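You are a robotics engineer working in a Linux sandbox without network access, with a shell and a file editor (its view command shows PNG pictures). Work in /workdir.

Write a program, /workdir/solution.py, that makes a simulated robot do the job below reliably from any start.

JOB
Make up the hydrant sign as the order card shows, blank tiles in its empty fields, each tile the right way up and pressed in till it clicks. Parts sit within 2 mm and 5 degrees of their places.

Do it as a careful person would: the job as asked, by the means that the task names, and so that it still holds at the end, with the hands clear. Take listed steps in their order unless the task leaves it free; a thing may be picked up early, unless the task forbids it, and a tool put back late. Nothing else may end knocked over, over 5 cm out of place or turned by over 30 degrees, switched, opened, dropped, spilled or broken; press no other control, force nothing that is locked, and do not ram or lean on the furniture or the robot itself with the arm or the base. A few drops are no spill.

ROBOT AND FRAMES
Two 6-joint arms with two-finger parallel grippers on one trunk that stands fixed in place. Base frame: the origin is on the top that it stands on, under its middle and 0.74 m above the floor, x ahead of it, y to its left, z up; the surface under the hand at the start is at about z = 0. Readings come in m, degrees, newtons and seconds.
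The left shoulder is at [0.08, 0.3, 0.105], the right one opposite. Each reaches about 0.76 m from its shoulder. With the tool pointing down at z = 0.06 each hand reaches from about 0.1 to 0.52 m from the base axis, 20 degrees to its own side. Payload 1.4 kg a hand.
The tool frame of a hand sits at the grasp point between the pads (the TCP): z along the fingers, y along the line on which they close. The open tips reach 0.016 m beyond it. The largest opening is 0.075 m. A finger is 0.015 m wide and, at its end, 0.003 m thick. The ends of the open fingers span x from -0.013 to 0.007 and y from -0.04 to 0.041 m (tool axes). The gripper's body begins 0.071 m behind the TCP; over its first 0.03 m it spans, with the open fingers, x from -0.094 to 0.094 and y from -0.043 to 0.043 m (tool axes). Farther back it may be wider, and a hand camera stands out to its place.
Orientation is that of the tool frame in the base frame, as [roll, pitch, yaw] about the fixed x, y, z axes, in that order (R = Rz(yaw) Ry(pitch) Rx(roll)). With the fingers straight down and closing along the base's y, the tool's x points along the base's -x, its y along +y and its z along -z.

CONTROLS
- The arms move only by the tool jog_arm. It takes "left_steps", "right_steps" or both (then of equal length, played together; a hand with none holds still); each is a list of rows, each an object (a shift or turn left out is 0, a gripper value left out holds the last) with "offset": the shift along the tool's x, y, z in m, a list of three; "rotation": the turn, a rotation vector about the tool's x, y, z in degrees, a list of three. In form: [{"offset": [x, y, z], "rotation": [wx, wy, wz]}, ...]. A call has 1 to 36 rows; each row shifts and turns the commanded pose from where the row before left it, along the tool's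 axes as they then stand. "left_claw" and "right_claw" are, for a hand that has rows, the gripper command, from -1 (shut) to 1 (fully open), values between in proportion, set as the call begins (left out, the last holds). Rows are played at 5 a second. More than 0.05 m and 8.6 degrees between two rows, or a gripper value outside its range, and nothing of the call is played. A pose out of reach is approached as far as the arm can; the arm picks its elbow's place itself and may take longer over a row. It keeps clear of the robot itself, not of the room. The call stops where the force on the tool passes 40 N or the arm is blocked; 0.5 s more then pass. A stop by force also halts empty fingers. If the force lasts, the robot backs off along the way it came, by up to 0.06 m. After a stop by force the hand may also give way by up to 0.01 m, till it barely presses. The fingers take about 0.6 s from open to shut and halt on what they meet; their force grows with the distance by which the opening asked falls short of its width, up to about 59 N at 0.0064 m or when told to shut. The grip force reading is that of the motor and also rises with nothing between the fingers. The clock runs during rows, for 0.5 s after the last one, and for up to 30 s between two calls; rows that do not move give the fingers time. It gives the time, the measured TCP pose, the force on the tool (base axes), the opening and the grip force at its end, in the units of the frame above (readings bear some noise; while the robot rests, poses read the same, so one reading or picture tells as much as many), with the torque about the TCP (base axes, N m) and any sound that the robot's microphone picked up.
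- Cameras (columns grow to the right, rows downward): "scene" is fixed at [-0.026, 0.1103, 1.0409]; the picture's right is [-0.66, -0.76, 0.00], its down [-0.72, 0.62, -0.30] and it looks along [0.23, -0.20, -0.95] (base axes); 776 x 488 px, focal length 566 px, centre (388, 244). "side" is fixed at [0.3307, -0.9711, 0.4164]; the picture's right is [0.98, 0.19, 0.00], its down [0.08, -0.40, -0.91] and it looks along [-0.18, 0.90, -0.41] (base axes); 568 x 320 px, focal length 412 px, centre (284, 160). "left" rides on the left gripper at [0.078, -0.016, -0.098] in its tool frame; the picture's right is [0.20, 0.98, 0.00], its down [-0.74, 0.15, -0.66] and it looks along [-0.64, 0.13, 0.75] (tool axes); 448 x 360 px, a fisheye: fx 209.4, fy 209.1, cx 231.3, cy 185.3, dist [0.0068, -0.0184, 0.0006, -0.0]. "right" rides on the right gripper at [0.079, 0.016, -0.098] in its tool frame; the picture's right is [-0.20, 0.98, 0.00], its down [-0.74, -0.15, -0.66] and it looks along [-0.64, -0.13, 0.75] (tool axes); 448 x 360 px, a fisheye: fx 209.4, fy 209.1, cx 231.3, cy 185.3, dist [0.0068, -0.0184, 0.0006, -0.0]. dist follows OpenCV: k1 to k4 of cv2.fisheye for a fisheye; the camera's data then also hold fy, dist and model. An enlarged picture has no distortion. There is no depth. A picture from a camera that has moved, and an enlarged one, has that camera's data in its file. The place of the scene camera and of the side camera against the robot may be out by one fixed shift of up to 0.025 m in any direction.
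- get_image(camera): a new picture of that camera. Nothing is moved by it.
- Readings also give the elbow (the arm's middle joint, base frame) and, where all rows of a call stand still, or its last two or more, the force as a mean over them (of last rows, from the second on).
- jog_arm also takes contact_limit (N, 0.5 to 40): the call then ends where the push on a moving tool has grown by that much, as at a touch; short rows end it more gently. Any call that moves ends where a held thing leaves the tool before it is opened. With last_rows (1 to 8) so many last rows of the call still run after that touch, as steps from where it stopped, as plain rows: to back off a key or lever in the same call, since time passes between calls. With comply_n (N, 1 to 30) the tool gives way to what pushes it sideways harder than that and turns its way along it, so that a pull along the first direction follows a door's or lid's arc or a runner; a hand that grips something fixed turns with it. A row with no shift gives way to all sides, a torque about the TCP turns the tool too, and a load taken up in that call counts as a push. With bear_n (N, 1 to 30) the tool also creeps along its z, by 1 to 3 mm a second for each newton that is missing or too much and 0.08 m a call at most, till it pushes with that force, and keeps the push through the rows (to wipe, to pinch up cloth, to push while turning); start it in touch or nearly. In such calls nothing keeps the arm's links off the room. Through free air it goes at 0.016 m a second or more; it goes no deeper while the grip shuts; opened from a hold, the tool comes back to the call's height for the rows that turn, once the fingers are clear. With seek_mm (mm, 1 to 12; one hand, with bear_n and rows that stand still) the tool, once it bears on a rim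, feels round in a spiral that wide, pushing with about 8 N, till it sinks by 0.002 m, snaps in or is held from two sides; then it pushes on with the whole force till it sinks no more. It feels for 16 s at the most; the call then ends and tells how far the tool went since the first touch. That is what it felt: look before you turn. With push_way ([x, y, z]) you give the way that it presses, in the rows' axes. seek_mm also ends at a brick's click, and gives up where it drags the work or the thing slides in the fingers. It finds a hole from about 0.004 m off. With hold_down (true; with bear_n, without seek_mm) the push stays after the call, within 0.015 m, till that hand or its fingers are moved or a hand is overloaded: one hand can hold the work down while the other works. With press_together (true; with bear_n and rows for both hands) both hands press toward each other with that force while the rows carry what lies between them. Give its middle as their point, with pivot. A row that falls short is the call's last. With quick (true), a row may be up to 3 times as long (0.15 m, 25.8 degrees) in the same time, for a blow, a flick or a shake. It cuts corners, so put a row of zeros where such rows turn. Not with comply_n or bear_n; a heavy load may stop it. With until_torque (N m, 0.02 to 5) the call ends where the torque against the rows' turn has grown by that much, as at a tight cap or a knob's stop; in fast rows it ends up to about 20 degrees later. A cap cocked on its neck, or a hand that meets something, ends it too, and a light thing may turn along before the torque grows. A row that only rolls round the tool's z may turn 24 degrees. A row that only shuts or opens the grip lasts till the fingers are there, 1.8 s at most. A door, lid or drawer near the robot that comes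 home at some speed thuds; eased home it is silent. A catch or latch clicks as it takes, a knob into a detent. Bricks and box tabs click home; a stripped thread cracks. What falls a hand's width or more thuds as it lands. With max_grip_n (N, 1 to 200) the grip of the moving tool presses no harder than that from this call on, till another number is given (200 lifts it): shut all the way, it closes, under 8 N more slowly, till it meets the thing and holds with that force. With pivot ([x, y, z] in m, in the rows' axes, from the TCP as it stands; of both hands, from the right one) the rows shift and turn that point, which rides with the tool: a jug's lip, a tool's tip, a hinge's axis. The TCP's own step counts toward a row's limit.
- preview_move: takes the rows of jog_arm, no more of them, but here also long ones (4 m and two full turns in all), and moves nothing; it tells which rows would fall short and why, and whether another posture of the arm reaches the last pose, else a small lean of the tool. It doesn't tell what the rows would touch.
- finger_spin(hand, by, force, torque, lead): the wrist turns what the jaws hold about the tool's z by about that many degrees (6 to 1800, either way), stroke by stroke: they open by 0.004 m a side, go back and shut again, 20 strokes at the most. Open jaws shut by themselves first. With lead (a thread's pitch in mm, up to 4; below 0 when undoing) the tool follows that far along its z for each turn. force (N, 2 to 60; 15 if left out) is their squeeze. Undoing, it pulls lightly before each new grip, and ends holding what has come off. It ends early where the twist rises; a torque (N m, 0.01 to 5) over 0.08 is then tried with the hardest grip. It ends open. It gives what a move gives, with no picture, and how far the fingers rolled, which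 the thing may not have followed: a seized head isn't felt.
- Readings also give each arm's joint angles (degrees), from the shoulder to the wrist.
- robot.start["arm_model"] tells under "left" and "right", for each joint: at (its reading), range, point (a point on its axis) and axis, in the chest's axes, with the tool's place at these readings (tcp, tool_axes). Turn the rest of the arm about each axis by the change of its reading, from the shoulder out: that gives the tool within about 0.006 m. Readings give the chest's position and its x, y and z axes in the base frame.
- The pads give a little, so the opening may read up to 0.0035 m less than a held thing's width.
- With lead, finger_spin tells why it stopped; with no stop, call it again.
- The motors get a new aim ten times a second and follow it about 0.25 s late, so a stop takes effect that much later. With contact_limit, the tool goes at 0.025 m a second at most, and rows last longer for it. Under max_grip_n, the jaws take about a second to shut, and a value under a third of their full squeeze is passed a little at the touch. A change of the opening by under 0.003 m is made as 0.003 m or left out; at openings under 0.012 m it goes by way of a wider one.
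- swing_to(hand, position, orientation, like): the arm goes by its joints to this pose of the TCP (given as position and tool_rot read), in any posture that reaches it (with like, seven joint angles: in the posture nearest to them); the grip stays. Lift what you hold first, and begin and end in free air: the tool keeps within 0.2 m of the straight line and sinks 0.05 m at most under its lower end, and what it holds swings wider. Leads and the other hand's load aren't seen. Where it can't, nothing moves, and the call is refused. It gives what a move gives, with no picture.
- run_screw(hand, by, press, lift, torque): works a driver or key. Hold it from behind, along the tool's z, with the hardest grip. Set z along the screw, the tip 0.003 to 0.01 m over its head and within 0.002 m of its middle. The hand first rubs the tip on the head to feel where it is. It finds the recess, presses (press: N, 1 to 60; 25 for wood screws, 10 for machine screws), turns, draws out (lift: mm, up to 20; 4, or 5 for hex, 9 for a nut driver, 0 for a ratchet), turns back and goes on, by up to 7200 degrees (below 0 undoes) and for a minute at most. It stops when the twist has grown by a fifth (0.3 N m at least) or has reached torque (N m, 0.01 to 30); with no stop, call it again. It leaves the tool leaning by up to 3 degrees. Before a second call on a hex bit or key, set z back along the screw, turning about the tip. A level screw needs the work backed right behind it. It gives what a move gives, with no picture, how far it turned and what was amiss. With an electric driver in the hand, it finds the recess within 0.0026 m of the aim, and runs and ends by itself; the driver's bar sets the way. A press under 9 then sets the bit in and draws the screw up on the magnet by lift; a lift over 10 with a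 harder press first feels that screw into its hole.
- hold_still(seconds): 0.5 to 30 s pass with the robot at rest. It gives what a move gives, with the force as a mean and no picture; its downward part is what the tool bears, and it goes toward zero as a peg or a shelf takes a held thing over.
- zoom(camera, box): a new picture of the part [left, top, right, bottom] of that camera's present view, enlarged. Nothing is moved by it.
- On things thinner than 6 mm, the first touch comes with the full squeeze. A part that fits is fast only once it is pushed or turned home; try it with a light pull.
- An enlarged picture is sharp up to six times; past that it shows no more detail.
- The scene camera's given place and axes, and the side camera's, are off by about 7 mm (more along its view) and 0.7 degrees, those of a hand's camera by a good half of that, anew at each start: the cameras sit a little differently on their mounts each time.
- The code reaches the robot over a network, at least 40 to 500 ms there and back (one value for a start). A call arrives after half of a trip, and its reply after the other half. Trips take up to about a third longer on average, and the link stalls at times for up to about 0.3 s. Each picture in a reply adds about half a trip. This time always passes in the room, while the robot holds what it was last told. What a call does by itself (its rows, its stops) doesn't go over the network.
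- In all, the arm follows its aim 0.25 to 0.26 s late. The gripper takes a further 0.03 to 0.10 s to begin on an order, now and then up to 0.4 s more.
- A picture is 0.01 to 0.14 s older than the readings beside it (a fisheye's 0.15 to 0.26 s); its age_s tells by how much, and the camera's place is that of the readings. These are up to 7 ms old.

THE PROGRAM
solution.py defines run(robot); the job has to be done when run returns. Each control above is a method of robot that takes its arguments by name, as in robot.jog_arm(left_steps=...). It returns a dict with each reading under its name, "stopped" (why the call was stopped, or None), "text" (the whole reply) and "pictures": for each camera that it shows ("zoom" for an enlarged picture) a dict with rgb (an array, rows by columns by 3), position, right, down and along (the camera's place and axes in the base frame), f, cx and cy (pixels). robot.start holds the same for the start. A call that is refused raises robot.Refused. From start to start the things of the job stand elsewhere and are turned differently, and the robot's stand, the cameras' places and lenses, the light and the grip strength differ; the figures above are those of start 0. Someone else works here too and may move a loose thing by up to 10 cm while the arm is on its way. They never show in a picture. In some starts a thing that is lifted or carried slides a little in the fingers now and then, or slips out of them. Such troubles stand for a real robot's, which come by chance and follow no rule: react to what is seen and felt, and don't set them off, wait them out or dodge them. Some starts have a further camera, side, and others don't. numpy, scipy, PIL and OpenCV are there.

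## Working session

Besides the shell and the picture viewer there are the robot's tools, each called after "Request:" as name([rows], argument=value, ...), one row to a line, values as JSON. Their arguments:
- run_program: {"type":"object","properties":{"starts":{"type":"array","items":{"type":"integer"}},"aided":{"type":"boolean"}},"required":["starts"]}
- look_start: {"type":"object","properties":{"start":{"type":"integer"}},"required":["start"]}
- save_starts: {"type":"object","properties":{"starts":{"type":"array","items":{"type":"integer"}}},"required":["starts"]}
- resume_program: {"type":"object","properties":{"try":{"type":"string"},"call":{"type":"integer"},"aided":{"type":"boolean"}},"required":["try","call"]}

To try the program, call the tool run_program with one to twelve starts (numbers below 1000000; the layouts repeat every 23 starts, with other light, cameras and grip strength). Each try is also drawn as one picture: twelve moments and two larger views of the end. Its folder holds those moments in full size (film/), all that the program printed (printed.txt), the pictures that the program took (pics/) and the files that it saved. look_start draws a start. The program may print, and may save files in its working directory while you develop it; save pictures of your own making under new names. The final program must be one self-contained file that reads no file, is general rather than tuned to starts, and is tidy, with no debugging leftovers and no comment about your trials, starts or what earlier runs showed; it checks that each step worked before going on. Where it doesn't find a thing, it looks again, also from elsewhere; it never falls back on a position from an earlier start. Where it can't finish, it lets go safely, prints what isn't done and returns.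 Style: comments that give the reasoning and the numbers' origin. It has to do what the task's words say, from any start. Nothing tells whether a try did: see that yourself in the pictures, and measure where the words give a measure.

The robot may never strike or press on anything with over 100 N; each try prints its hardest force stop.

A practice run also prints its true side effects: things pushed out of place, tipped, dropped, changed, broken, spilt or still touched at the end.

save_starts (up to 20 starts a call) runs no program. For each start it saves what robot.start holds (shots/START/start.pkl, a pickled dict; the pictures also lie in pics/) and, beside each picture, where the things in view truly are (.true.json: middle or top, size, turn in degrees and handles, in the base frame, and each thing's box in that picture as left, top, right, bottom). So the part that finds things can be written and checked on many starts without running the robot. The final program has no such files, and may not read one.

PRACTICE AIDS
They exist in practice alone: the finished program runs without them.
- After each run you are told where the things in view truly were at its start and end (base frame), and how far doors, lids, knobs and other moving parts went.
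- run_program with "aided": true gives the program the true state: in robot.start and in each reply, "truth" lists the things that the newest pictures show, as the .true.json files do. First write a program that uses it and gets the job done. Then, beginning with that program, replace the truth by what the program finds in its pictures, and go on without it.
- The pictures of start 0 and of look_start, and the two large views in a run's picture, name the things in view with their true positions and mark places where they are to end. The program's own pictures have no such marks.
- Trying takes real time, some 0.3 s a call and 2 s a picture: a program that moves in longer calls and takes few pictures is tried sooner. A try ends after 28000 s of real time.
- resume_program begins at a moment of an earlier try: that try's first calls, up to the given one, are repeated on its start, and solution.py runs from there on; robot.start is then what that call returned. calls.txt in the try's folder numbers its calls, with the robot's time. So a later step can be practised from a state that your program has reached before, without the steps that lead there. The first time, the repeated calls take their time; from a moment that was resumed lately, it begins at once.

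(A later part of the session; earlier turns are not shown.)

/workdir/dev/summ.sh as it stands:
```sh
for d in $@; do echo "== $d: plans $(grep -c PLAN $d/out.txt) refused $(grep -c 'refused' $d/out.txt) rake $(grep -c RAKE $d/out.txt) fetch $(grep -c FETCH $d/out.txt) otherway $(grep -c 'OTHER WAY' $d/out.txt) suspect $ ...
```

Request:
run_program(starts=[139,150,151,152,153,154,155,156,157,158,159,160])

```text
start 139: the program ran to its end; ended at 1207 s after 838 calls; force stops 0; side effects: none; picture: runs/048_start139/film.png
truly, at the start (base frame, m): letter tile middle [0.149, -0.446, 0.005], turned -62.0 degrees; digit tile middle [0.273, 0.129, 0.005], turned -54.0 degrees; digit tile middle [0.404, -0.417, 0.005], turned 162.0 degrees; digit tile middle [0.141, -0.085, 0.005], turned -121.0 degrees; number tile middle [0.43, -0.521, 0.005], turned 99.0 degrees; digit tile middle [0.309, -0.534, 0.005], turned 38.0 degrees; digit tile middle [0.326, -0.024, 0.005], turned -97.0 degrees; comma tile middle [0.13, -0.007, 0.005], turned -88.0 degrees; digit tile middle [0.246, -0.425, 0.005], turned -108.0 degrees; blank tile middle [0.314, -0.415, 0.005], turned -66.0 degrees; blank tile middle [0.481, 0.026, 0.005], turned -109.0 degrees; narrow blank tile middle [0.151, -0.289, 0.005], turned 157.0 degrees; blank tile middle [0.213, -0.051, 0.005], turned -68.0 degrees; blank tile middle [0.424, 0.118, 0.005], turned -95.0 degrees; digit tile middle [0.252, 0.018, 0.005], turned -115.0 degrees; comma tile middle [0.145, -0.563, 0.005], turned 37.0 degrees
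truly, at the end (base frame, m): letter tile middle [0.374, -0.133, 0.017], turned -90.0 degrees; digit tile middle [0.374, -0.17, 0.017], turned -90.0 degrees; digit tile middle [0.374, -0.198, 0.017], turned -90.0 degrees; digit tile middle [0.374, -0.225, 0.017], turned -90.0 degrees; number tile middle [0.378, -0.292, 0.017], turned -90.0 degrees; digit tile middle [0.315, -0.132, 0.017], turned -90.0 degrees; digit tile middle [0.315, -0.159, 0.017], turned -90.0 degrees; comma tile middle [0.315, -0.18, 0.017], turned -90.0 degrees; digit tile middle [0.315, -0.201, 0.017], turned -90.0 degrees; blank tile middle [0.315, -0.267, 0.017], turned -90.0 degrees; blank tile middle [0.263, -0.185, 0.017], turned 90.0 degrees; narrow blank tile middle [0.315, -0.288, 0.017], turned 90.0 degrees; blank tile middle [0.315, -0.239, 0.017], turned -90.0 degrees; blank tile middle [0.315, -0.309, 0.017], turned 90.0 degrees; digit tile middle [0.263, -0.213, 0.017], turned -90.0 degrees; comma tile middle [0.263, -0.234, 0.017], turned -90.0 degrees
Done: every tile has snapped in, and the sign reads as the card does.

start 150: the program ran to its end; ended at 1207 s after 794 calls; force stops 0; side effects: none; picture: runs/048_start150/film.png
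truly, at the start (base frame, m): letter tile middle [0.206, -0.347, 0.005], turned -112.0 degrees; digit tile middle [0.313, 0.263, 0.005], turned -62.0 degrees; digit tile middle [0.383, -0.277, 0.005], turned -92.0 degrees; digit tile middle [0.118, 0.023, 0.005], turned -109.0 degrees; number tile middle [0.451, -0.403, 0.005], turned 114.0 degrees; digit tile middle [0.386, -0.349, 0.005], turned -160.0 degrees; digit tile middle [0.258, 0.127, 0.005], turned -80.0 degrees; comma tile middle [0.236, 0.178, 0.005], turned -90.0 degrees; digit tile middle [0.285, -0.313, 0.005], turned -92.0 degrees; blank tile middle [0.291, -0.254, 0.005], turned -84.0 degrees; blank tile middle [0.392, 0.178, 0.005], turned -78.0 degrees; narrow blank tile middle [0.212, -0.28, 0.005], turned 117.0 degrees; blank tile middle [0.168, 0.187, 0.005], turned -97.0 degrees; blank tile middle [0.455, 0.215, 0.005], turned -102.0 degrees; digit tile middle [0.185, 0.127, 0.005], turned -100.0 degrees; comma tile middle [0.24, -0.48, 0.005], turned 136.0 degrees
truly, at the end (base frame, m): letter tile middle [0.374, 0.016, 0.017], turned -90.0 degrees; digit tile middle [0.374, -0.02, 0.017], turned -90.0 degrees; digit tile middle [0.374, -0.048, 0.017], turned -90.0 degrees; digit tile middle [0.374, -0.075, 0.017], turned -90.0 degrees; number tile middle [0.378, -0.142, 0.017], turned -90.0 degrees; digit tile middle [0.315, 0.018, 0.017], turned -90.0 degrees; digit tile middle [0.315, -0.009, 0.017], turned -91.0 degrees; comma tile middle [0.315, -0.03, 0.017], turned -90.0 degrees; digit tile middle [0.315, -0.051, 0.017], turned -90.0 degrees; blank tile middle [0.315, -0.117, 0.017], turned -90.0 degrees; blank tile middle [0.315, -0.089, 0.017], turned -90.0 degrees; narrow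 blank tile middle [0.315, -0.138, 0.017], turned 91.0 degrees; blank tile middle [0.315, -0.159, 0.017], turned 90.0 degrees; blank tile middle [0.263, -0.035, 0.017], turned 90.0 degrees; digit tile middle [0.263, -0.063, 0.017], turned -91.0 degrees; comma tile middle [0.263, -0.084, 0.017], turned -91.0 degrees
Done: every tile has snapped in, and the sign reads as the card does.

start 151: the program ran to its end; ended at 1562 s after 943 calls; force stops 0; side effects: none; picture: runs/048_start151/film.png
truly, at the start (base frame, m): letter tile middle [0.231, -0.372, 0.005], turned -98.0 degrees; digit tile middle [0.231, 0.182, 0.005], turned -88.0 degrees; digit tile middle [0.39, -0.321, 0.005], turned -85.0 degrees; digit tile middle [0.256, 0.069, 0.005], turned -91.0 degrees; number tile middle [0.415, -0.402, 0.005], turned -147.0 degrees; digit tile middle [0.319, -0.506, 0.005], turned -179.0 degrees; digit tile middle [0.321, 0.056, 0.005], turned 147.0 degrees; comma tile middle [0.257, 0.249, 0.005], turned -7.0 degrees; digit tile middle [0.323, -0.366, 0.005], turned -89.0 degrees; blank tile middle [0.311, -0.31, 0.005], turned -72.0 degrees; blank tile middle [0.291, 0.178, 0.005], turned -85.0 degrees; narrow blank tile middle [0.122, -0.245, 0.005], turned 69.0 degrees; blank tile middle [0.256, 0.122, 0.005], turned -82.0 degrees; blank tile middle [0.389, 0.212, 0.005], turned -99.0 degrees; digit tile middle [0.411, 0.154, 0.005], turned -95.0 degrees; comma tile middle [0.131, -0.486, 0.005], turned -50.0 degrees
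truly, at the end (base frame, m): letter tile middle [0.374, -0.034, 0.017], turned -90.0 degrees; digit tile middle [0.315, -0.031, 0.017], turned -90.0 degrees; digit tile middle [0.374, -0.098, 0.017], turned -90.0 degrees; digit tile middle [0.374, -0.125, 0.017], turned -90.0 degrees; number tile middle [0.378, -0.192, 0.017], turned -90.0 degrees; digit tile middle [0.374, -0.071, 0.017], turned -90.0 degrees; digit tile middle [0.315, -0.059, 0.017], turned -90.0 degrees; comma tile middle [0.315, -0.08, 0.017], turned -90.0 degrees; digit tile middle [0.315, -0.101, 0.017], turned -90.0 degrees; blank tile middle [0.263, -0.085, 0.017], turned -90.0 degrees; blank tile middle [0.315, -0.167, 0.017], turned -90.0 degrees; narrow blank tile middle [0.315, -0.188, 0.017], turned -90.0 degrees; blank tile middle [0.315, -0.139, 0.017], turned -90.0 degrees; blank tile middle [0.315, -0.208, 0.017], turned 90.0 degrees; digit tile middle [0.263, -0.113, 0.017], turned -90.0 degrees; comma tile middle [0.263, -0.134, 0.017], turned -90.0 degrees
Done: every tile has snapped in, and the sign reads as the card does.

start 152: the program ran to its end; ended at 1647 s after 845 calls; force stops 0; side effects: none; picture: runs/048_start152/film.png
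truly, at the start (base frame, m): letter tile middle [0.133, -0.109, 0.005], turned -82.0 degrees; digit tile middle [0.317, 0.381, 0.005], turned -83.0 degrees; digit tile middle [0.381, -0.155, 0.005], turned -87.0 degrees; digit tile middle [0.162, 0.164, 0.005], turned -103.0 degrees; number tile middle [0.46, -0.173, 0.005], turned -30.0 degrees; digit tile middle [0.385, -0.221, 0.005], turned -94.0 degrees; digit tile middle [0.301, 0.278, 0.005], turned -93.0 degrees; comma tile middle [0.128, 0.371, 0.005], turned -120.0 degrees; digit tile middle [0.229, -0.147, 0.005], turned -129.0 degrees; blank tile middle [0.289, -0.149, 0.005], turned -69.0 degrees; blank tile middle [0.383, 0.326, 0.005], turned -87.0 degrees; narrow blank tile middle [0.151, 0.076, 0.005], turned 55.0 degrees; blank tile middle [0.244, 0.322, 0.005], turned -79.0 degrees; blank tile middle [0.442, 0.41, 0.005], turned -66.0 degrees; digit tile middle [0.312, 0.33, 0.005], turned -85.0 degrees; comma tile middle [0.244, -0.231, 0.005], turned -67.0 degrees
truly, at the end (base frame, m): letter tile middle [0.374, 0.167, 0.017], turned -90.0 degrees; digit tile middle [0.374, 0.129, 0.017], turned -90.0 degrees; digit tile middle [0.374, 0.102, 0.017], turned -90.0 degrees; digit tile middle [0.374, 0.075, 0.017], turned -90.0 degrees; number tile middle [0.378, 0.008, 0.017], turned -90.0 degrees; digit tile middle [0.315, 0.169, 0.017], turned -90.0 degrees; digit tile middle [0.315, 0.141, 0.017], turned -90.0 degrees; comma tile middle [0.315, 0.12, 0.017], turned -90.0 degrees; digit tile middle [0.315, 0.099, 0.017], turned -90.0 degrees; blank tile middle [0.315, -0.009, 0.017], turned -90.0 degrees; blank tile middle [0.315, 0.061, 0.017], turned 90.0 degrees; narrow blank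 tile middle [0.315, 0.012, 0.017], turned 90.0 degrees; blank tile middle [0.315, 0.033, 0.017], turned 90.0 degrees; blank tile middle [0.263, 0.115, 0.017], turned 90.0 degrees; digit tile middle [0.263, 0.087, 0.017], turned -90.0 degrees; comma tile middle [0.263, 0.066, 0.017], turned -90.0 degrees
Done: every tile has snapped in, and the sign reads as the card does.

start 153: the program ran to its end; ended at 1829 s after 919 calls; force stops 0; side effects: none; picture: runs/048_start153/film.png
truly, at the start (base frame, m): letter tile middle [0.218, -0.347, 0.005], turned -117.0 degrees; digit tile middle [0.257, 0.23, 0.005], turned -105.0 degrees; digit tile middle [0.375, -0.286, 0.005], turned -37.0 degrees; digit tile middle [0.13, 0.054, 0.005], turned -73.0 degrees; number tile middle [0.476, -0.371, 0.005], turned 40.0 degrees; digit tile middle [0.406, -0.362, 0.005], turned -92.0 degrees; digit tile middle [0.27, 0.126, 0.005], turned -89.0 degrees; comma tile middle [0.258, 0.344, 0.005], turned -11.0 degrees; digit tile middle [0.293, -0.309, 0.005], turned -86.0 degrees; blank tile middle [0.294, -0.249, 0.005], turned -98.0 degrees; blank tile middle [0.394, 0.171, 0.005], turned -85.0 degrees; narrow blank tile middle [0.084, -0.144, 0.005], turned 100.0 degrees; blank tile middle [0.143, 0.151, 0.005], turned -102.0 degrees; blank tile middle [0.384, 0.279, 0.005], turned -62.0 degrees; digit tile middle [0.337, 0.208, 0.005], turned -102.0 degrees; comma tile middle [0.274, -0.36, 0.005], turned -131.0 degrees
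truly, at the end (base frame, m): letter tile middle [0.374, 0.017, 0.017], turned -90.0 degrees; digit tile middle [0.315, 0.019, 0.017], turned -90.0 degrees; digit tile middle [0.374, -0.048, 0.017], turned -90.0 degrees; digit tile middle [0.374, -0.075, 0.017], turned -90.0 degrees; number tile middle [0.378, -0.142, 0.017], turned -90.0 degrees; digit tile middle [0.374, -0.021, 0.017], turned -90.0 degrees; digit tile middle [0.315, -0.009, 0.017], turned -90.0 degrees; comma tile middle [0.315, -0.03, 0.017], turned -90.0 degrees; digit tile middle [0.315, -0.051, 0.017], turned -90.0 degrees; blank tile middle [0.315, -0.117, 0.017], turned 90.0 degrees; blank tile middle [0.315, -0.158, 0.017], turned -90.0 degrees; narrow blank tile middle [0.315, -0.138, 0.017], turned 90.0 degrees; blank tile middle [0.315, -0.089, 0.017], turned 90.0 degrees; blank tile middle [0.263, -0.035, 0.017], turned 89.0 degrees; digit tile middle [0.263, -0.063, 0.017], turned -90.0 degrees; comma tile middle [0.263, -0.084, 0.017], turned -90.0 degrees
Done: every tile has snapped in, and the sign reads as the card does.

start 154: the program ran to its end; ended at 1919 s after 1108 calls; force stops 0; side effects: none; picture: runs/048_start154/film.png
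truly, at the start (base frame, m): letter tile middle [0.244, -0.193, 0.005], turned 99.0 degrees; digit tile middle [0.309, 0.344, 0.005], turned -135.0 degrees; digit tile middle [0.38, -0.205, 0.005], turned -75.0 degrees; digit tile middle [0.149, 0.124, 0.005], turned -57.0 degrees; number tile middle [0.482, -0.133, 0.005], turned 87.0 degrees; digit tile middle [0.354, -0.264, 0.005], turned -72.0 degrees; digit tile middle [0.29, 0.22, 0.005], turned -70.0 degrees; comma tile middle [0.15, 0.318, 0.005], turned 8.0 degrees; digit tile middle [0.215, -0.246, 0.005], turned -99.0 degrees; blank tile middle [0.321, -0.153, 0.005], turned -88.0 degrees; blank tile middle [0.403, 0.276, 0.005], turned -100.0 degrees; narrow blank tile middle [0.085, -0.12, 0.005], turned 166.0 degrees; blank tile middle [0.213, 0.226, 0.005], turned -108.0 degrees; blank tile middle [0.479, 0.261, 0.005], turned -91.0 degrees; digit tile middle [0.263, 0.278, 0.005], turned -79.0 degrees; comma tile middle [0.23, -0.322, 0.005], turned -110.0 degrees
truly, at the end (base frame, m): letter tile middle [0.374, 0.117, 0.017], turned -90.0 degrees; digit tile middle [0.374, 0.079, 0.017], turned -90.0 degrees; digit tile middle [0.374, 0.052, 0.017], turned -90.0 degrees; digit tile middle [0.374, 0.025, 0.017], turned -90.0 degrees; number tile middle [0.378, -0.042, 0.017], turned -90.0 degrees; digit tile middle [0.315, 0.119, 0.017], turned -90.0 degrees; digit tile middle [0.315, 0.091, 0.017], turned -90.0 degrees; comma tile middle [0.315, 0.07, 0.017], turned -91.0 degrees; digit tile middle [0.315, 0.049, 0.017], turned -90.0 degrees; blank tile middle [0.263, 0.065, 0.017], turned -90.0 degrees; blank tile middle [0.315, -0.058, 0.017], turned -90.0 degrees; narrow blank tile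 middle [0.315, -0.038, 0.017], turned 90.0 degrees; blank tile middle [0.315, 0.011, 0.017], turned -90.0 degrees; blank tile middle [0.315, -0.017, 0.017], turned -90.0 degrees; digit tile middle [0.263, 0.037, 0.017], turned -90.0 degrees; comma tile middle [0.263, 0.016, 0.017], turned -90.0 degrees
Done: every tile has snapped in, and the sign reads as the card does.

start 155: the program ran to its end; ended at 2165 s after 1195 calls; force stops 0; side effects: none; picture: runs/048_start155/film.png
truly, at the start (base frame, m): letter tile middle [0.119, -0.205, 0.005], turned 65.0 degrees; digit tile middle [0.251, 0.293, 0.005], turned -97.0 degrees; digit tile middle [0.392, -0.202, 0.005], turned -74.0 degrees; digit tile middle [0.155, 0.171, 0.005], turned -73.0 degrees; number tile middle [0.381, -0.285, 0.005], turned 1.0 degrees; digit tile middle [0.187, -0.241, 0.005], turned -103.0 degrees; digit tile middle [0.31, 0.166, 0.005], turned -91.0 degrees; comma tile middle [0.192, 0.353, 0.005], turned -10.0 degrees; digit tile middle [0.313, -0.294, 0.005], turned -100.0 degrees; blank tile middle [0.29, -0.233, 0.005], turned -82.0 degrees; blank tile middle [0.441, 0.169, 0.005], turned -65.0 degrees; narrow blank tile middle [0.104, -0.048, 0.005], turned -25.0 degrees; blank tile middle [0.225, 0.215, 0.005], turned -103.0 degrees; blank tile middle [0.402, 0.301, 0.005], turned -83.0 degrees; digit tile middle [0.366, 0.236, 0.005], turned -118.0 degrees; comma tile middle [0.181, -0.38, 0.005], turned -86.0 degrees
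truly, at the end (base frame, m): letter tile middle [0.374, 0.067, 0.017], turned -90.0 degrees; digit tile middle [0.374, 0.029, 0.017], turned -90.0 degrees; digit tile middle [0.374, 0.002, 0.017], turned -90.0 degrees; digit tile middle [0.374, -0.025, 0.017], turned -90.0 degrees; number tile middle [0.378, -0.092, 0.017], turned -90.0 degrees; digit tile middle [0.315, 0.069, 0.017], turned -90.0 degrees; digit tile middle [0.315, 0.041, 0.017], turned -90.0 degrees; comma tile middle [0.263, -0.034, 0.017], turned -90.0 degrees; digit tile middle [0.315, -0.001, 0.017], turned -90.0 degrees; blank tile middle [0.315, -0.067, 0.017], turned -90.0 degrees; blank tile middle [0.315, -0.109, 0.017], turned -90.0 degrees; narrow blank tile middle [0.315, -0.088, 0.017], turned -90.0 degrees; blank tile middle [0.315, -0.039, 0.017], turned -90.0 degrees; blank tile middle [0.263, 0.015, 0.017], turned 90.0 degrees; digit tile middle [0.263, -0.013, 0.017], turned -89.0 degrees; comma tile middle [0.315, 0.02, 0.017], turned -91.0 degrees
Done: every tile has snapped in, and the sign reads as the card does.

start 156: the program ran to its end; ended at 1605 s after 910 calls; force stops 0; side effects: none; picture: runs/048_start156/film.png
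truly, at the start (base frame, m): letter tile middle [0.179, -0.247, 0.005], turned -93.0 degrees; digit tile middle [0.189, 0.281, 0.005], turned -72.0 degrees; digit tile middle [0.383, -0.212, 0.005], turned -93.0 degrees; digit tile middle [0.146, 0.133, 0.005], turned -75.0 degrees; number tile middle [0.383, -0.367, 0.005], turned 129.0 degrees; digit tile middle [0.254, -0.319, 0.005], turned -50.0 degrees; digit tile middle [0.289, 0.173, 0.005], turned -48.0 degrees; comma tile middle [0.303, 0.326, 0.005], turned 82.0 degrees; digit tile middle [0.366, -0.265, 0.005], turned -72.0 degrees; blank tile middle [0.256, -0.251, 0.005], turned -95.0 degrees; blank tile middle [0.393, 0.229, 0.005], turned -78.0 degrees; narrow blank tile middle [0.124, -0.141, 0.005], turned 25.0 degrees; blank tile middle [0.142, 0.221, 0.005], turned -124.0 degrees; blank tile middle [0.36, 0.289, 0.005], turned -94.0 degrees; digit tile middle [0.217, 0.182, 0.005], turned -93.0 degrees; comma tile middle [0.198, -0.432, 0.005], turned -1.0 degrees
truly, at the end (base frame, m): letter tile middle [0.374, 0.067, 0.017], turned -90.0 degrees; digit tile middle [0.374, 0.03, 0.017], turned -90.0 degrees; digit tile middle [0.374, 0.002, 0.017], turned -89.0 degrees; digit tile middle [0.374, -0.025, 0.017], turned -90.0 degrees; number tile middle [0.378, -0.092, 0.017], turned -90.0 degrees; digit tile middle [0.315, 0.069, 0.017], turned -90.0 degrees; digit tile middle [0.315, 0.041, 0.017], turned -90.0 degrees; comma tile middle [0.315, 0.02, 0.017], turned -90.0 degrees; digit tile middle [0.315, -0.001, 0.017], turned -90.0 degrees; blank tile middle [0.315, -0.067, 0.017], turned 91.0 degrees; blank tile middle [0.315, -0.039, 0.017], turned -90.0 degrees; narrow blank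 tile middle [0.315, -0.088, 0.017], turned 90.0 degrees; blank tile middle [0.263, 0.015, 0.017], turned -90.0 degrees; blank tile middle [0.315, -0.109, 0.017], turned 90.0 degrees; digit tile middle [0.263, -0.013, 0.017], turned -90.0 degrees; comma tile middle [0.263, -0.034, 0.017], turned -91.0 degrees
Done: every tile has snapped in, and the sign reads as the card does.

start 157: the program ran to its end; ended at 1673 s after 977 calls; force stops 0; side effects: none; picture: runs/048_start157/film.png
truly, at the start (base frame, m): letter tile middle [0.182, -0.457, 0.005], turned 64.0 degrees; digit tile middle [0.274, 0.101, 0.005], turned -95.0 degrees; digit tile middle [0.372, -0.437, 0.005], turned -28.0 degrees; digit tile middle [0.164, -0.02, 0.005], turned -86.0 degrees; number tile middle [0.402, -0.547, 0.005], turned -102.0 degrees; digit tile middle [0.196, -0.592, 0.005], turned -14.0 degrees; digit tile middle [0.244, -0.031, 0.005], turned -72.0 degrees; comma tile middle [0.096, 0.027, 0.005], turned 158.0 degrees; digit tile middle [0.306, -0.478, 0.005], turned -118.0 degrees; blank tile middle [0.24, -0.41, 0.005], turned -89.0 degrees; blank tile middle [0.393, 0.029, 0.005], turned -65.0 degrees; narrow blank tile middle [0.148, -0.283, 0.005], turned 0.0 degrees; blank tile middle [0.315, -0.032, 0.005], turned -73.0 degrees; blank tile middle [0.419, 0.123, 0.005], turned -98.0 degrees; digit tile middle [0.231, 0.048, 0.005], turned -87.0 degrees; comma tile middle [0.079, -0.476, 0.005], turned 18.0 degrees
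truly, at the end (base frame, m): letter tile middle [0.374, -0.134, 0.017], turned -90.0 degrees; digit tile middle [0.374, -0.171, 0.017], turned -90.0 degrees; digit tile middle [0.374, -0.198, 0.017], turned -90.0 degrees; digit tile middle [0.374, -0.225, 0.017], turned -91.0 degrees; number tile middle [0.378, -0.292, 0.017], turned -90.0 degrees; digit tile middle [0.315, -0.132, 0.017], turned -90.0 degrees; digit tile middle [0.315, -0.159, 0.017], turned -90.0 degrees; comma tile middle [0.263, -0.234, 0.017], turned -91.0 degrees; digit tile middle [0.315, -0.201, 0.017], turned -90.0 degrees; blank tile middle [0.315, -0.239, 0.017], turned -90.0 degrees; blank tile middle [0.315, -0.267, 0.017], turned -90.0 degrees; narrow blank tile middle [0.315, -0.288, 0.017], turned -90.0 degrees; blank tile middle [0.263, -0.185, 0.017], turned -90.0 degrees; blank tile middle [0.315, -0.309, 0.017], turned 90.0 degrees; digit tile middle [0.263, -0.213, 0.017], turned -90.0 degrees; comma tile middle [0.315, -0.18, 0.017], turned -90.0 degrees
Done: every tile has snapped in, and the sign reads as the card does.

start 158: the program ran to its end; ended at 1616 s after 923 calls; force stops 0; side effects: none; picture: runs/048_start158/film.png
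truly, at the start (base frame, m): letter tile middle [0.18, -0.193, 0.005], turned -90.0 degrees; digit tile middle [0.377, 0.426, 0.005], turned -93.0 degrees; digit tile middle [0.41, -0.137, 0.005], turned -68.0 degrees; digit tile middle [0.131, 0.216, 0.005], turned -64.0 degrees; number tile middle [0.476, -0.183, 0.005], turned 28.0 degrees; digit tile middle [0.199, -0.139, 0.005], turned -92.0 degrees; digit tile middle [0.265, 0.261, 0.005], turned 152.0 degrees; comma tile middle [0.223, 0.435, 0.005], turned 53.0 degrees; digit tile middle [0.381, -0.191, 0.005], turned -75.0 degrees; blank tile middle [0.274, -0.148, 0.005], turned -16.0 degrees; blank tile middle [0.412, 0.328, 0.005], turned -81.0 degrees; narrow blank tile middle [0.129, -0.007, 0.005], turned 97.0 degrees; blank tile middle [0.318, 0.386, 0.005], turned -80.0 degrees; blank tile middle [0.415, 0.381, 0.005], turned -102.0 degrees; digit tile middle [0.204, 0.303, 0.005], turned -94.0 degrees; comma tile middle [0.282, -0.249, 0.005], turned 126.0 degrees
truly, at the end (base frame, m): letter tile middle [0.374, 0.166, 0.017], turned -90.0 degrees; digit tile middle [0.374, 0.13, 0.017], turned -90.0 degrees; digit tile middle [0.374, 0.102, 0.017], turned -90.0 degrees; digit tile middle [0.374, 0.075, 0.017], turned -90.0 degrees; number tile middle [0.378, 0.008, 0.017], turned -90.0 degrees; digit tile middle [0.315, 0.168, 0.017], turned -90.0 degrees; digit tile middle [0.315, 0.141, 0.017], turned -90.0 degrees; comma tile middle [0.315, 0.12, 0.017], turned -91.0 degrees; digit tile middle [0.315, 0.099, 0.017], turned -90.0 degrees; blank tile middle [0.263, 0.115, 0.017], turned 90.0 degrees; blank tile middle [0.315, 0.033, 0.017], turned 90.0 degrees; narrow blank tile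 middle [0.315, 0.012, 0.017], turned 89.0 degrees; blank tile middle [0.315, -0.008, 0.017], turned 90.0 degrees; blank tile middle [0.315, 0.061, 0.017], turned -91.0 degrees; digit tile middle [0.263, 0.087, 0.017], turned -90.0 degrees; comma tile middle [0.263, 0.066, 0.017], turned -90.0 degrees
Done: every tile has snapped in, and the sign reads as the card does.

start 159: the program ran to its end; ended at 1520 s after 905 calls; force stops 0; side effects: none; picture: runs/048_start159/film.png
truly, at the start (base frame, m): letter tile middle [0.125, -0.161, 0.005], turned 145.0 degrees; digit tile middle [0.33, 0.33, 0.005], turned -67.0 degrees; digit tile middle [0.389, -0.245, 0.005], turned 39.0 degrees; digit tile middle [0.137, 0.084, 0.005], turned -98.0 degrees; number tile middle [0.406, -0.321, 0.005], turned -39.0 degrees; digit tile middle [0.222, -0.272, 0.005], turned -92.0 degrees; digit tile middle [0.274, 0.164, 0.005], turned -78.0 degrees; comma tile middle [0.173, 0.283, 0.005], turned -70.0 degrees; digit tile middle [0.326, -0.26, 0.005], turned -108.0 degrees; blank tile middle [0.312, -0.203, 0.005], turned -102.0 degrees; blank tile middle [0.298, 0.277, 0.005], turned -74.0 degrees; narrow blank tile middle [0.059, -0.171, 0.005], turned -44.0 degrees; blank tile middle [0.138, 0.197, 0.005], turned -60.0 degrees; blank tile middle [0.376, 0.245, 0.005], turned -98.0 degrees; digit tile middle [0.202, 0.189, 0.005], turned -94.0 degrees; comma tile middle [0.208, -0.341, 0.005], turned -53.0 degrees
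truly, at the end (base frame, m): letter tile middle [0.374, 0.067, 0.017], turned -90.0 degrees; digit tile middle [0.374, 0.03, 0.017], turned -90.0 degrees; digit tile middle [0.374, 0.002, 0.017], turned -90.0 degrees; digit tile middle [0.374, -0.025, 0.017], turned -91.0 degrees; number tile middle [0.378, -0.092, 0.017], turned -90.0 degrees; digit tile middle [0.315, 0.069, 0.017], turned -90.0 degrees; digit tile middle [0.315, 0.041, 0.017], turned -90.0 degrees; comma tile middle [0.315, 0.02, 0.017], turned -91.0 degrees; digit tile middle [0.315, -0.001, 0.017], turned -90.0 degrees; blank tile middle [0.315, -0.067, 0.017], turned 90.0 degrees; blank tile middle [0.315, -0.039, 0.017], turned -90.0 degrees; narrow blank tile middle [0.315, -0.088, 0.017], turned -90.0 degrees; blank tile middle [0.315, -0.109, 0.017], turned -90.0 degrees; blank tile middle [0.263, 0.015, 0.017], turned -89.0 degrees; digit tile middle [0.263, -0.013, 0.017], turned -89.0 degrees; comma tile middle [0.263, -0.034, 0.017], turned -90.0 degrees
Done: every tile has snapped in, and the sign reads as the card does.

start 160: the program ran to its end; ended at 1471 s after 927 calls; force stops 0; side effects: none; picture: runs/048_start160/film.png
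truly, at the start (base frame, m): letter tile middle [0.128, -0.423, 0.005], turned -45.0 degrees; digit tile middle [0.283, 0.128, 0.005], turned -157.0 degrees; digit tile middle [0.445, -0.402, 0.005], turned -149.0 degrees; digit tile middle [0.147, -0.078, 0.005], turned -61.0 degrees; number tile middle [0.362, -0.556, 0.005], turned 18.0 degrees; digit tile middle [0.164, -0.604, 0.005], turned 91.0 degrees; digit tile middle [0.226, -0.024, 0.005], turned -57.0 degrees; comma tile middle [0.103, -0.028, 0.005], turned 69.0 degrees; digit tile middle [0.401, -0.473, 0.005], turned -69.0 degrees; blank tile middle [0.327, -0.453, 0.005], turned -75.0 degrees; blank tile middle [0.458, -0.054, 0.005], turned -67.0 degrees; narrow blank tile middle [0.165, -0.309, 0.005], turned -76.0 degrees; blank tile middle [0.214, 0.054, 0.005], turned -100.0 degrees; blank tile middle [0.468, 0.067, 0.005], turned -98.0 degrees; digit tile middle [0.407, 0.026, 0.005], turned -64.0 degrees; comma tile middle [0.14, -0.488, 0.005], turned 102.0 degrees
truly, at the end (base frame, m): letter tile middle [0.374, -0.134, 0.017], turned -90.0 degrees; digit tile middle [0.374, -0.17, 0.017], turned -90.0 degrees; digit tile middle [0.374, -0.198, 0.017], turned -90.0 degrees; digit tile middle [0.374, -0.225, 0.017], turned -90.0 degrees; number tile middle [0.378, -0.292, 0.017], turned -90.0 degrees; digit tile middle [0.315, -0.132, 0.017], turned -90.0 degrees; digit tile middle [0.315, -0.159, 0.017], turned -90.0 degrees; comma tile middle [0.263, -0.234, 0.017], turned -90.0 degrees; digit tile middle [0.315, -0.201, 0.017], turned -90.0 degrees; blank tile middle [0.315, -0.267, 0.017], turned -90.0 degrees; blank tile middle [0.315, -0.239, 0.017], turned 90.0 degrees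; narrow blank tile middle [0.315, -0.288, 0.017], turned -90.0 degrees; blank tile middle [0.263, -0.185, 0.017], turned 90.0 degrees; blank tile middle [0.315, -0.309, 0.017], turned 89.0 degrees; digit tile middle [0.263, -0.213, 0.017], turned -90.0 degrees; comma tile middle [0.315, -0.18, 0.017], turned -89.0 degrees
Done: every tile has snapped in, and the sign reads as the card does.
```

```bash
cd /workdir; bash dev/summ.sh runs/048_* | cut -c1-260
```

```text
== runs/048_start139: plans 22 refused 0 rake 0 fetch 0 otherway 0 suspect 0
== runs/048_start150: plans 21 refused 0 rake 0 fetch 0 otherway 1 suspect 0
== runs/048_start151: plans 34 refused 6 rake 0 fetch 0 otherway 0 suspect 0
      1 a tile is not where it was seen
== runs/048_start152: plans 30 refused 6 rake 0 fetch 0 otherway 0 suspect 0
== runs/048_start153: plans 27 refused 1 rake 0 fetch 0 otherway 0 suspect 0
      1 a tile has slipped from the fingers
== runs/048_start154: plans 52 refused 23 rake 1 fetch 0 otherway 0 suspect 0
      1 a tile has shifted in the fingers
      1 a tile is not where it was seen
      2 no tile for an open field is in reach
== runs/048_start155: plans 32 refused 2 rake 0 fetch 0 otherway 0 suspect 2
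      1 a tile is not where it was seen
      2 no tile for an open field is in reach
      1 the left arm was stopped on its way
== runs/048_start156: plans 42 refused 15 rake 0 fetch 0 otherway 0 suspect 0
== runs/048_start157: plans 66 refused 41 rake 1 fetch 0 otherway 0 suspect 0
      1 a tile is not where it was seen
      3 no tile for an open field is in reach
      1 the left arm was stopped short of its aim
== runs/048_start158: plans 31 refused 5 rake 0 fetch 0 otherway 0 suspect 0
== runs/048_start159: plans 28 refused 2 rake 0 fetch 0 otherway 0 suspect 0
      1 the left arm was stopped short of its aim
== runs/048_start160: plans 46 refused 21 rake 0 fetch 0 otherway 0 suspect 0
      1 a tile has shifted in the fingers
      1 no tile for an open field is in reach
```

```bash
cd /workdir; grep -nE "PLAN|TROUBLE|SUSPECT|survey|STRAY|INSPECT|out of reach|\* |seen" runs/048_start155/out.txt | grep -v snap | cut -c1-210 | sed -n 1,200p | awk '/TROUBLE|SUSPECT|out of reach|thud/{print prev2; print prev; print; n=4; next} n>0{print; n--} {prev2=prev; prev=$0}' | uniq | head -50
```

```text
77:[260 388s] seen 1.0 [2.82 0.48 2.54 0.01 0.01 0.02] (25.0, 38.0) rise -0.11
96:[285 438s] PLAN left (12.0, 38.0) [-372.19 -125.95   -7.3     0.      0.     79.63] 90 [ 0.  0. 90.] [-419.83  -60.72   -7.3     0.      0.    180.  ]
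97:[293 455s] TROUBLE <run_path>.Trouble: a tile is not where it was seen
99:[305 468s] survey [((12.0, 38.0), array([-573., -300.]), np.float64(0.32)), ((25.0, 38.0), array([265.,  83.]), np.float64(0.59))]
100:[358 571s] PLAN right (25.0, 38.0) [-191.54 -162.67   -7.3     0.      0.     17.31] 0 [ 0. 22.  0.] [-141.05 -144.88   -7.3     0.      0.      0.  ]
101:[365 590s] seen 1.0 [-3.5   0.34  5.89 -0.    0.07 -0.35] (25.0, 38.0) rise 0.08
110:[380 617s] PLAN right (25.0, 38.0) [-138.76 -147.7    -7.3     0.      0.      0.34] 0 [0. 0. 0.] (3, 0)
143:[427 700s] seen 1.0 [-6.21  3.95  3.48 -0.    0.01 -0.32] (12.0, 38.0) rise 0.0
147:[435 717s]    * jog_arm {'stopped': 'stopped in row 24 (left hand): the held thing left the tool; the commanded pose is now the measured one', 'stopped in row 24 (left hand)': 'the held thing left the tool;
160:[436 718s] TROUBLE <run_path>.Trouble: the left arm was stopped on its way
162:[447 723s] survey [((12.0, 38.0), array([-575., -304.]), np.float64(0.21)), ((25.0, 38.0), array([265.,  83.]), np.float64(0.59))]
164:[448 723s] STRAY 0.05 [-121.48   98.54    9.      0.      0.    147.85] {15, 7}
162:[447 723s] survey [((12.0, 38.0), array([-575., -304.]), np.float64(0.21)), ((25.0, 38.0), array([265.,  83.]), np.float64(0.59))]
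164:[448 723s] STRAY 0.05 [-121.48   98.54    9.      0.      0.    147.85] {15, 7}
165:[448 723s] SUSPECT [array([-500.74,  -49.11])]
166:[501 829s] PLAN right (12.0, 38.0) [  27.98 -213.06   -7.3     0.      0.     63.53] 270 [ -0.  -0. -90.] [  38.63 -167.56   -7.3     0.      0.      0.  ]
167:[507 846s] seen 1.0 [-3.02  1.67  3.58  0.02  0.01  0.85] (12.0, 38.0) rise 0.0
176:[522 874s] PLAN right (12.0, 38.0) [  38.67 -167.87   -7.3     0.      0.      0.21] 0 [0. 0. 0.] (11, 0)
177:[528 883s] seen 1.0 [ 0.21 -0.63  2.37 -0.    0.02  0.12] (12.0, 38.0) rise 0.0
463:[992 1792s] PLAN left (12.0, 38.0) [-500.74  -49.11   -7.3     0.     -0.    170.63] 180 [ 35.31  -0.   176.5 ] [-479.53  -39.83   -1.35   73.12  -36.93  108.65]
464:[999 1801s] seen 1.0 [ 1.47  7.36  1.49  0.01 -0.01 -0.39] (12.0, 38.0) rise 0.0
470:[1011 1824s] TROUBLE <run_path>.Trouble: no tile for an open field is in reach
472:[1022 1831s] survey [((12.0, 38.0), array([-575., -304.]), np.float64(0.21))]
464:[999 1801s] seen 1.0 [ 1.47  7.36  1.49  0.01 -0.01 -0.39] (12.0, 38.0) rise 0.0
472:[1022 1831s] survey [((12.0, 38.0), array([-575., -304.]), np.float64(0.21))]
473:[1022 1831s] SUSPECT [array([-474.51,  -35.54])]
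474:[1022 1831s] PLAN left (12.0, 38.0) [-474.51  -35.54   -7.3    -0.      0.    127.69] 180 [ 35.31  -0.   176.5 ] [-479.53  -39.83   -1.35   73.12  -36.93  108.65]
475:[1029 1850s] seen 0.9 [-5.2   6.63  5.45  0.    0.02 -0.96] (9.0, 38.0, 12.0) rise 0.0
476:[1029 1850s] PLAN left (9.0, 38.0, 12.0) [-476.57  -43.71   -4.3     0.      0.    126.73] 180 [ 30.29  -0.   177.43] [-479.53  -39.83   -0.14   63.02  -31.83  113.4 ]
477:[1034 1855s] seen 0.89 [ 0.67  1.45  2.15 -0.   -0.    0.14] (9.0, 38.0, 12.0) rise 0.0
476:[1029 1850s] PLAN left (9.0, 38.0, 12.0) [-476.57  -43.71   -4.3     0.      0.    126.73] 180 [ 30.29  -0.   177.43] [-479.53  -39.83   -0.14   63.02  -31.83  113.4 ]
477:[1034 1855s] seen 0.89 [ 0.67  1.45  2.15 -0.   -0.    0.14] (9.0, 38.0, 12.0) rise 0.0
483:[1046 1878s] TROUBLE <run_path>.Trouble: no tile for an open field is in reach
485:[1057 1885s] survey [((12.0, 38.0), array([-575., -304.]), np.float64(0.21))]
486:[1057 1885s] PLAN left (12.0, 38.0) [-471.02  -39.62   -7.3     0.     -0.    127.36] 180 [  0.   0. 180.] (15, 0)
487:[1063 1902s] seen 1.0 [-0.59  7.96  1.44  0.   -0.02 -0.89] (12.0, 38.0) rise 0.0
506:[1088 1954s] PLAN left (25.0, 38.0) [-255.28   47.37   -7.3     0.     -0.    152.35] 0 [0. 0. 0.] (14, 180)
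```

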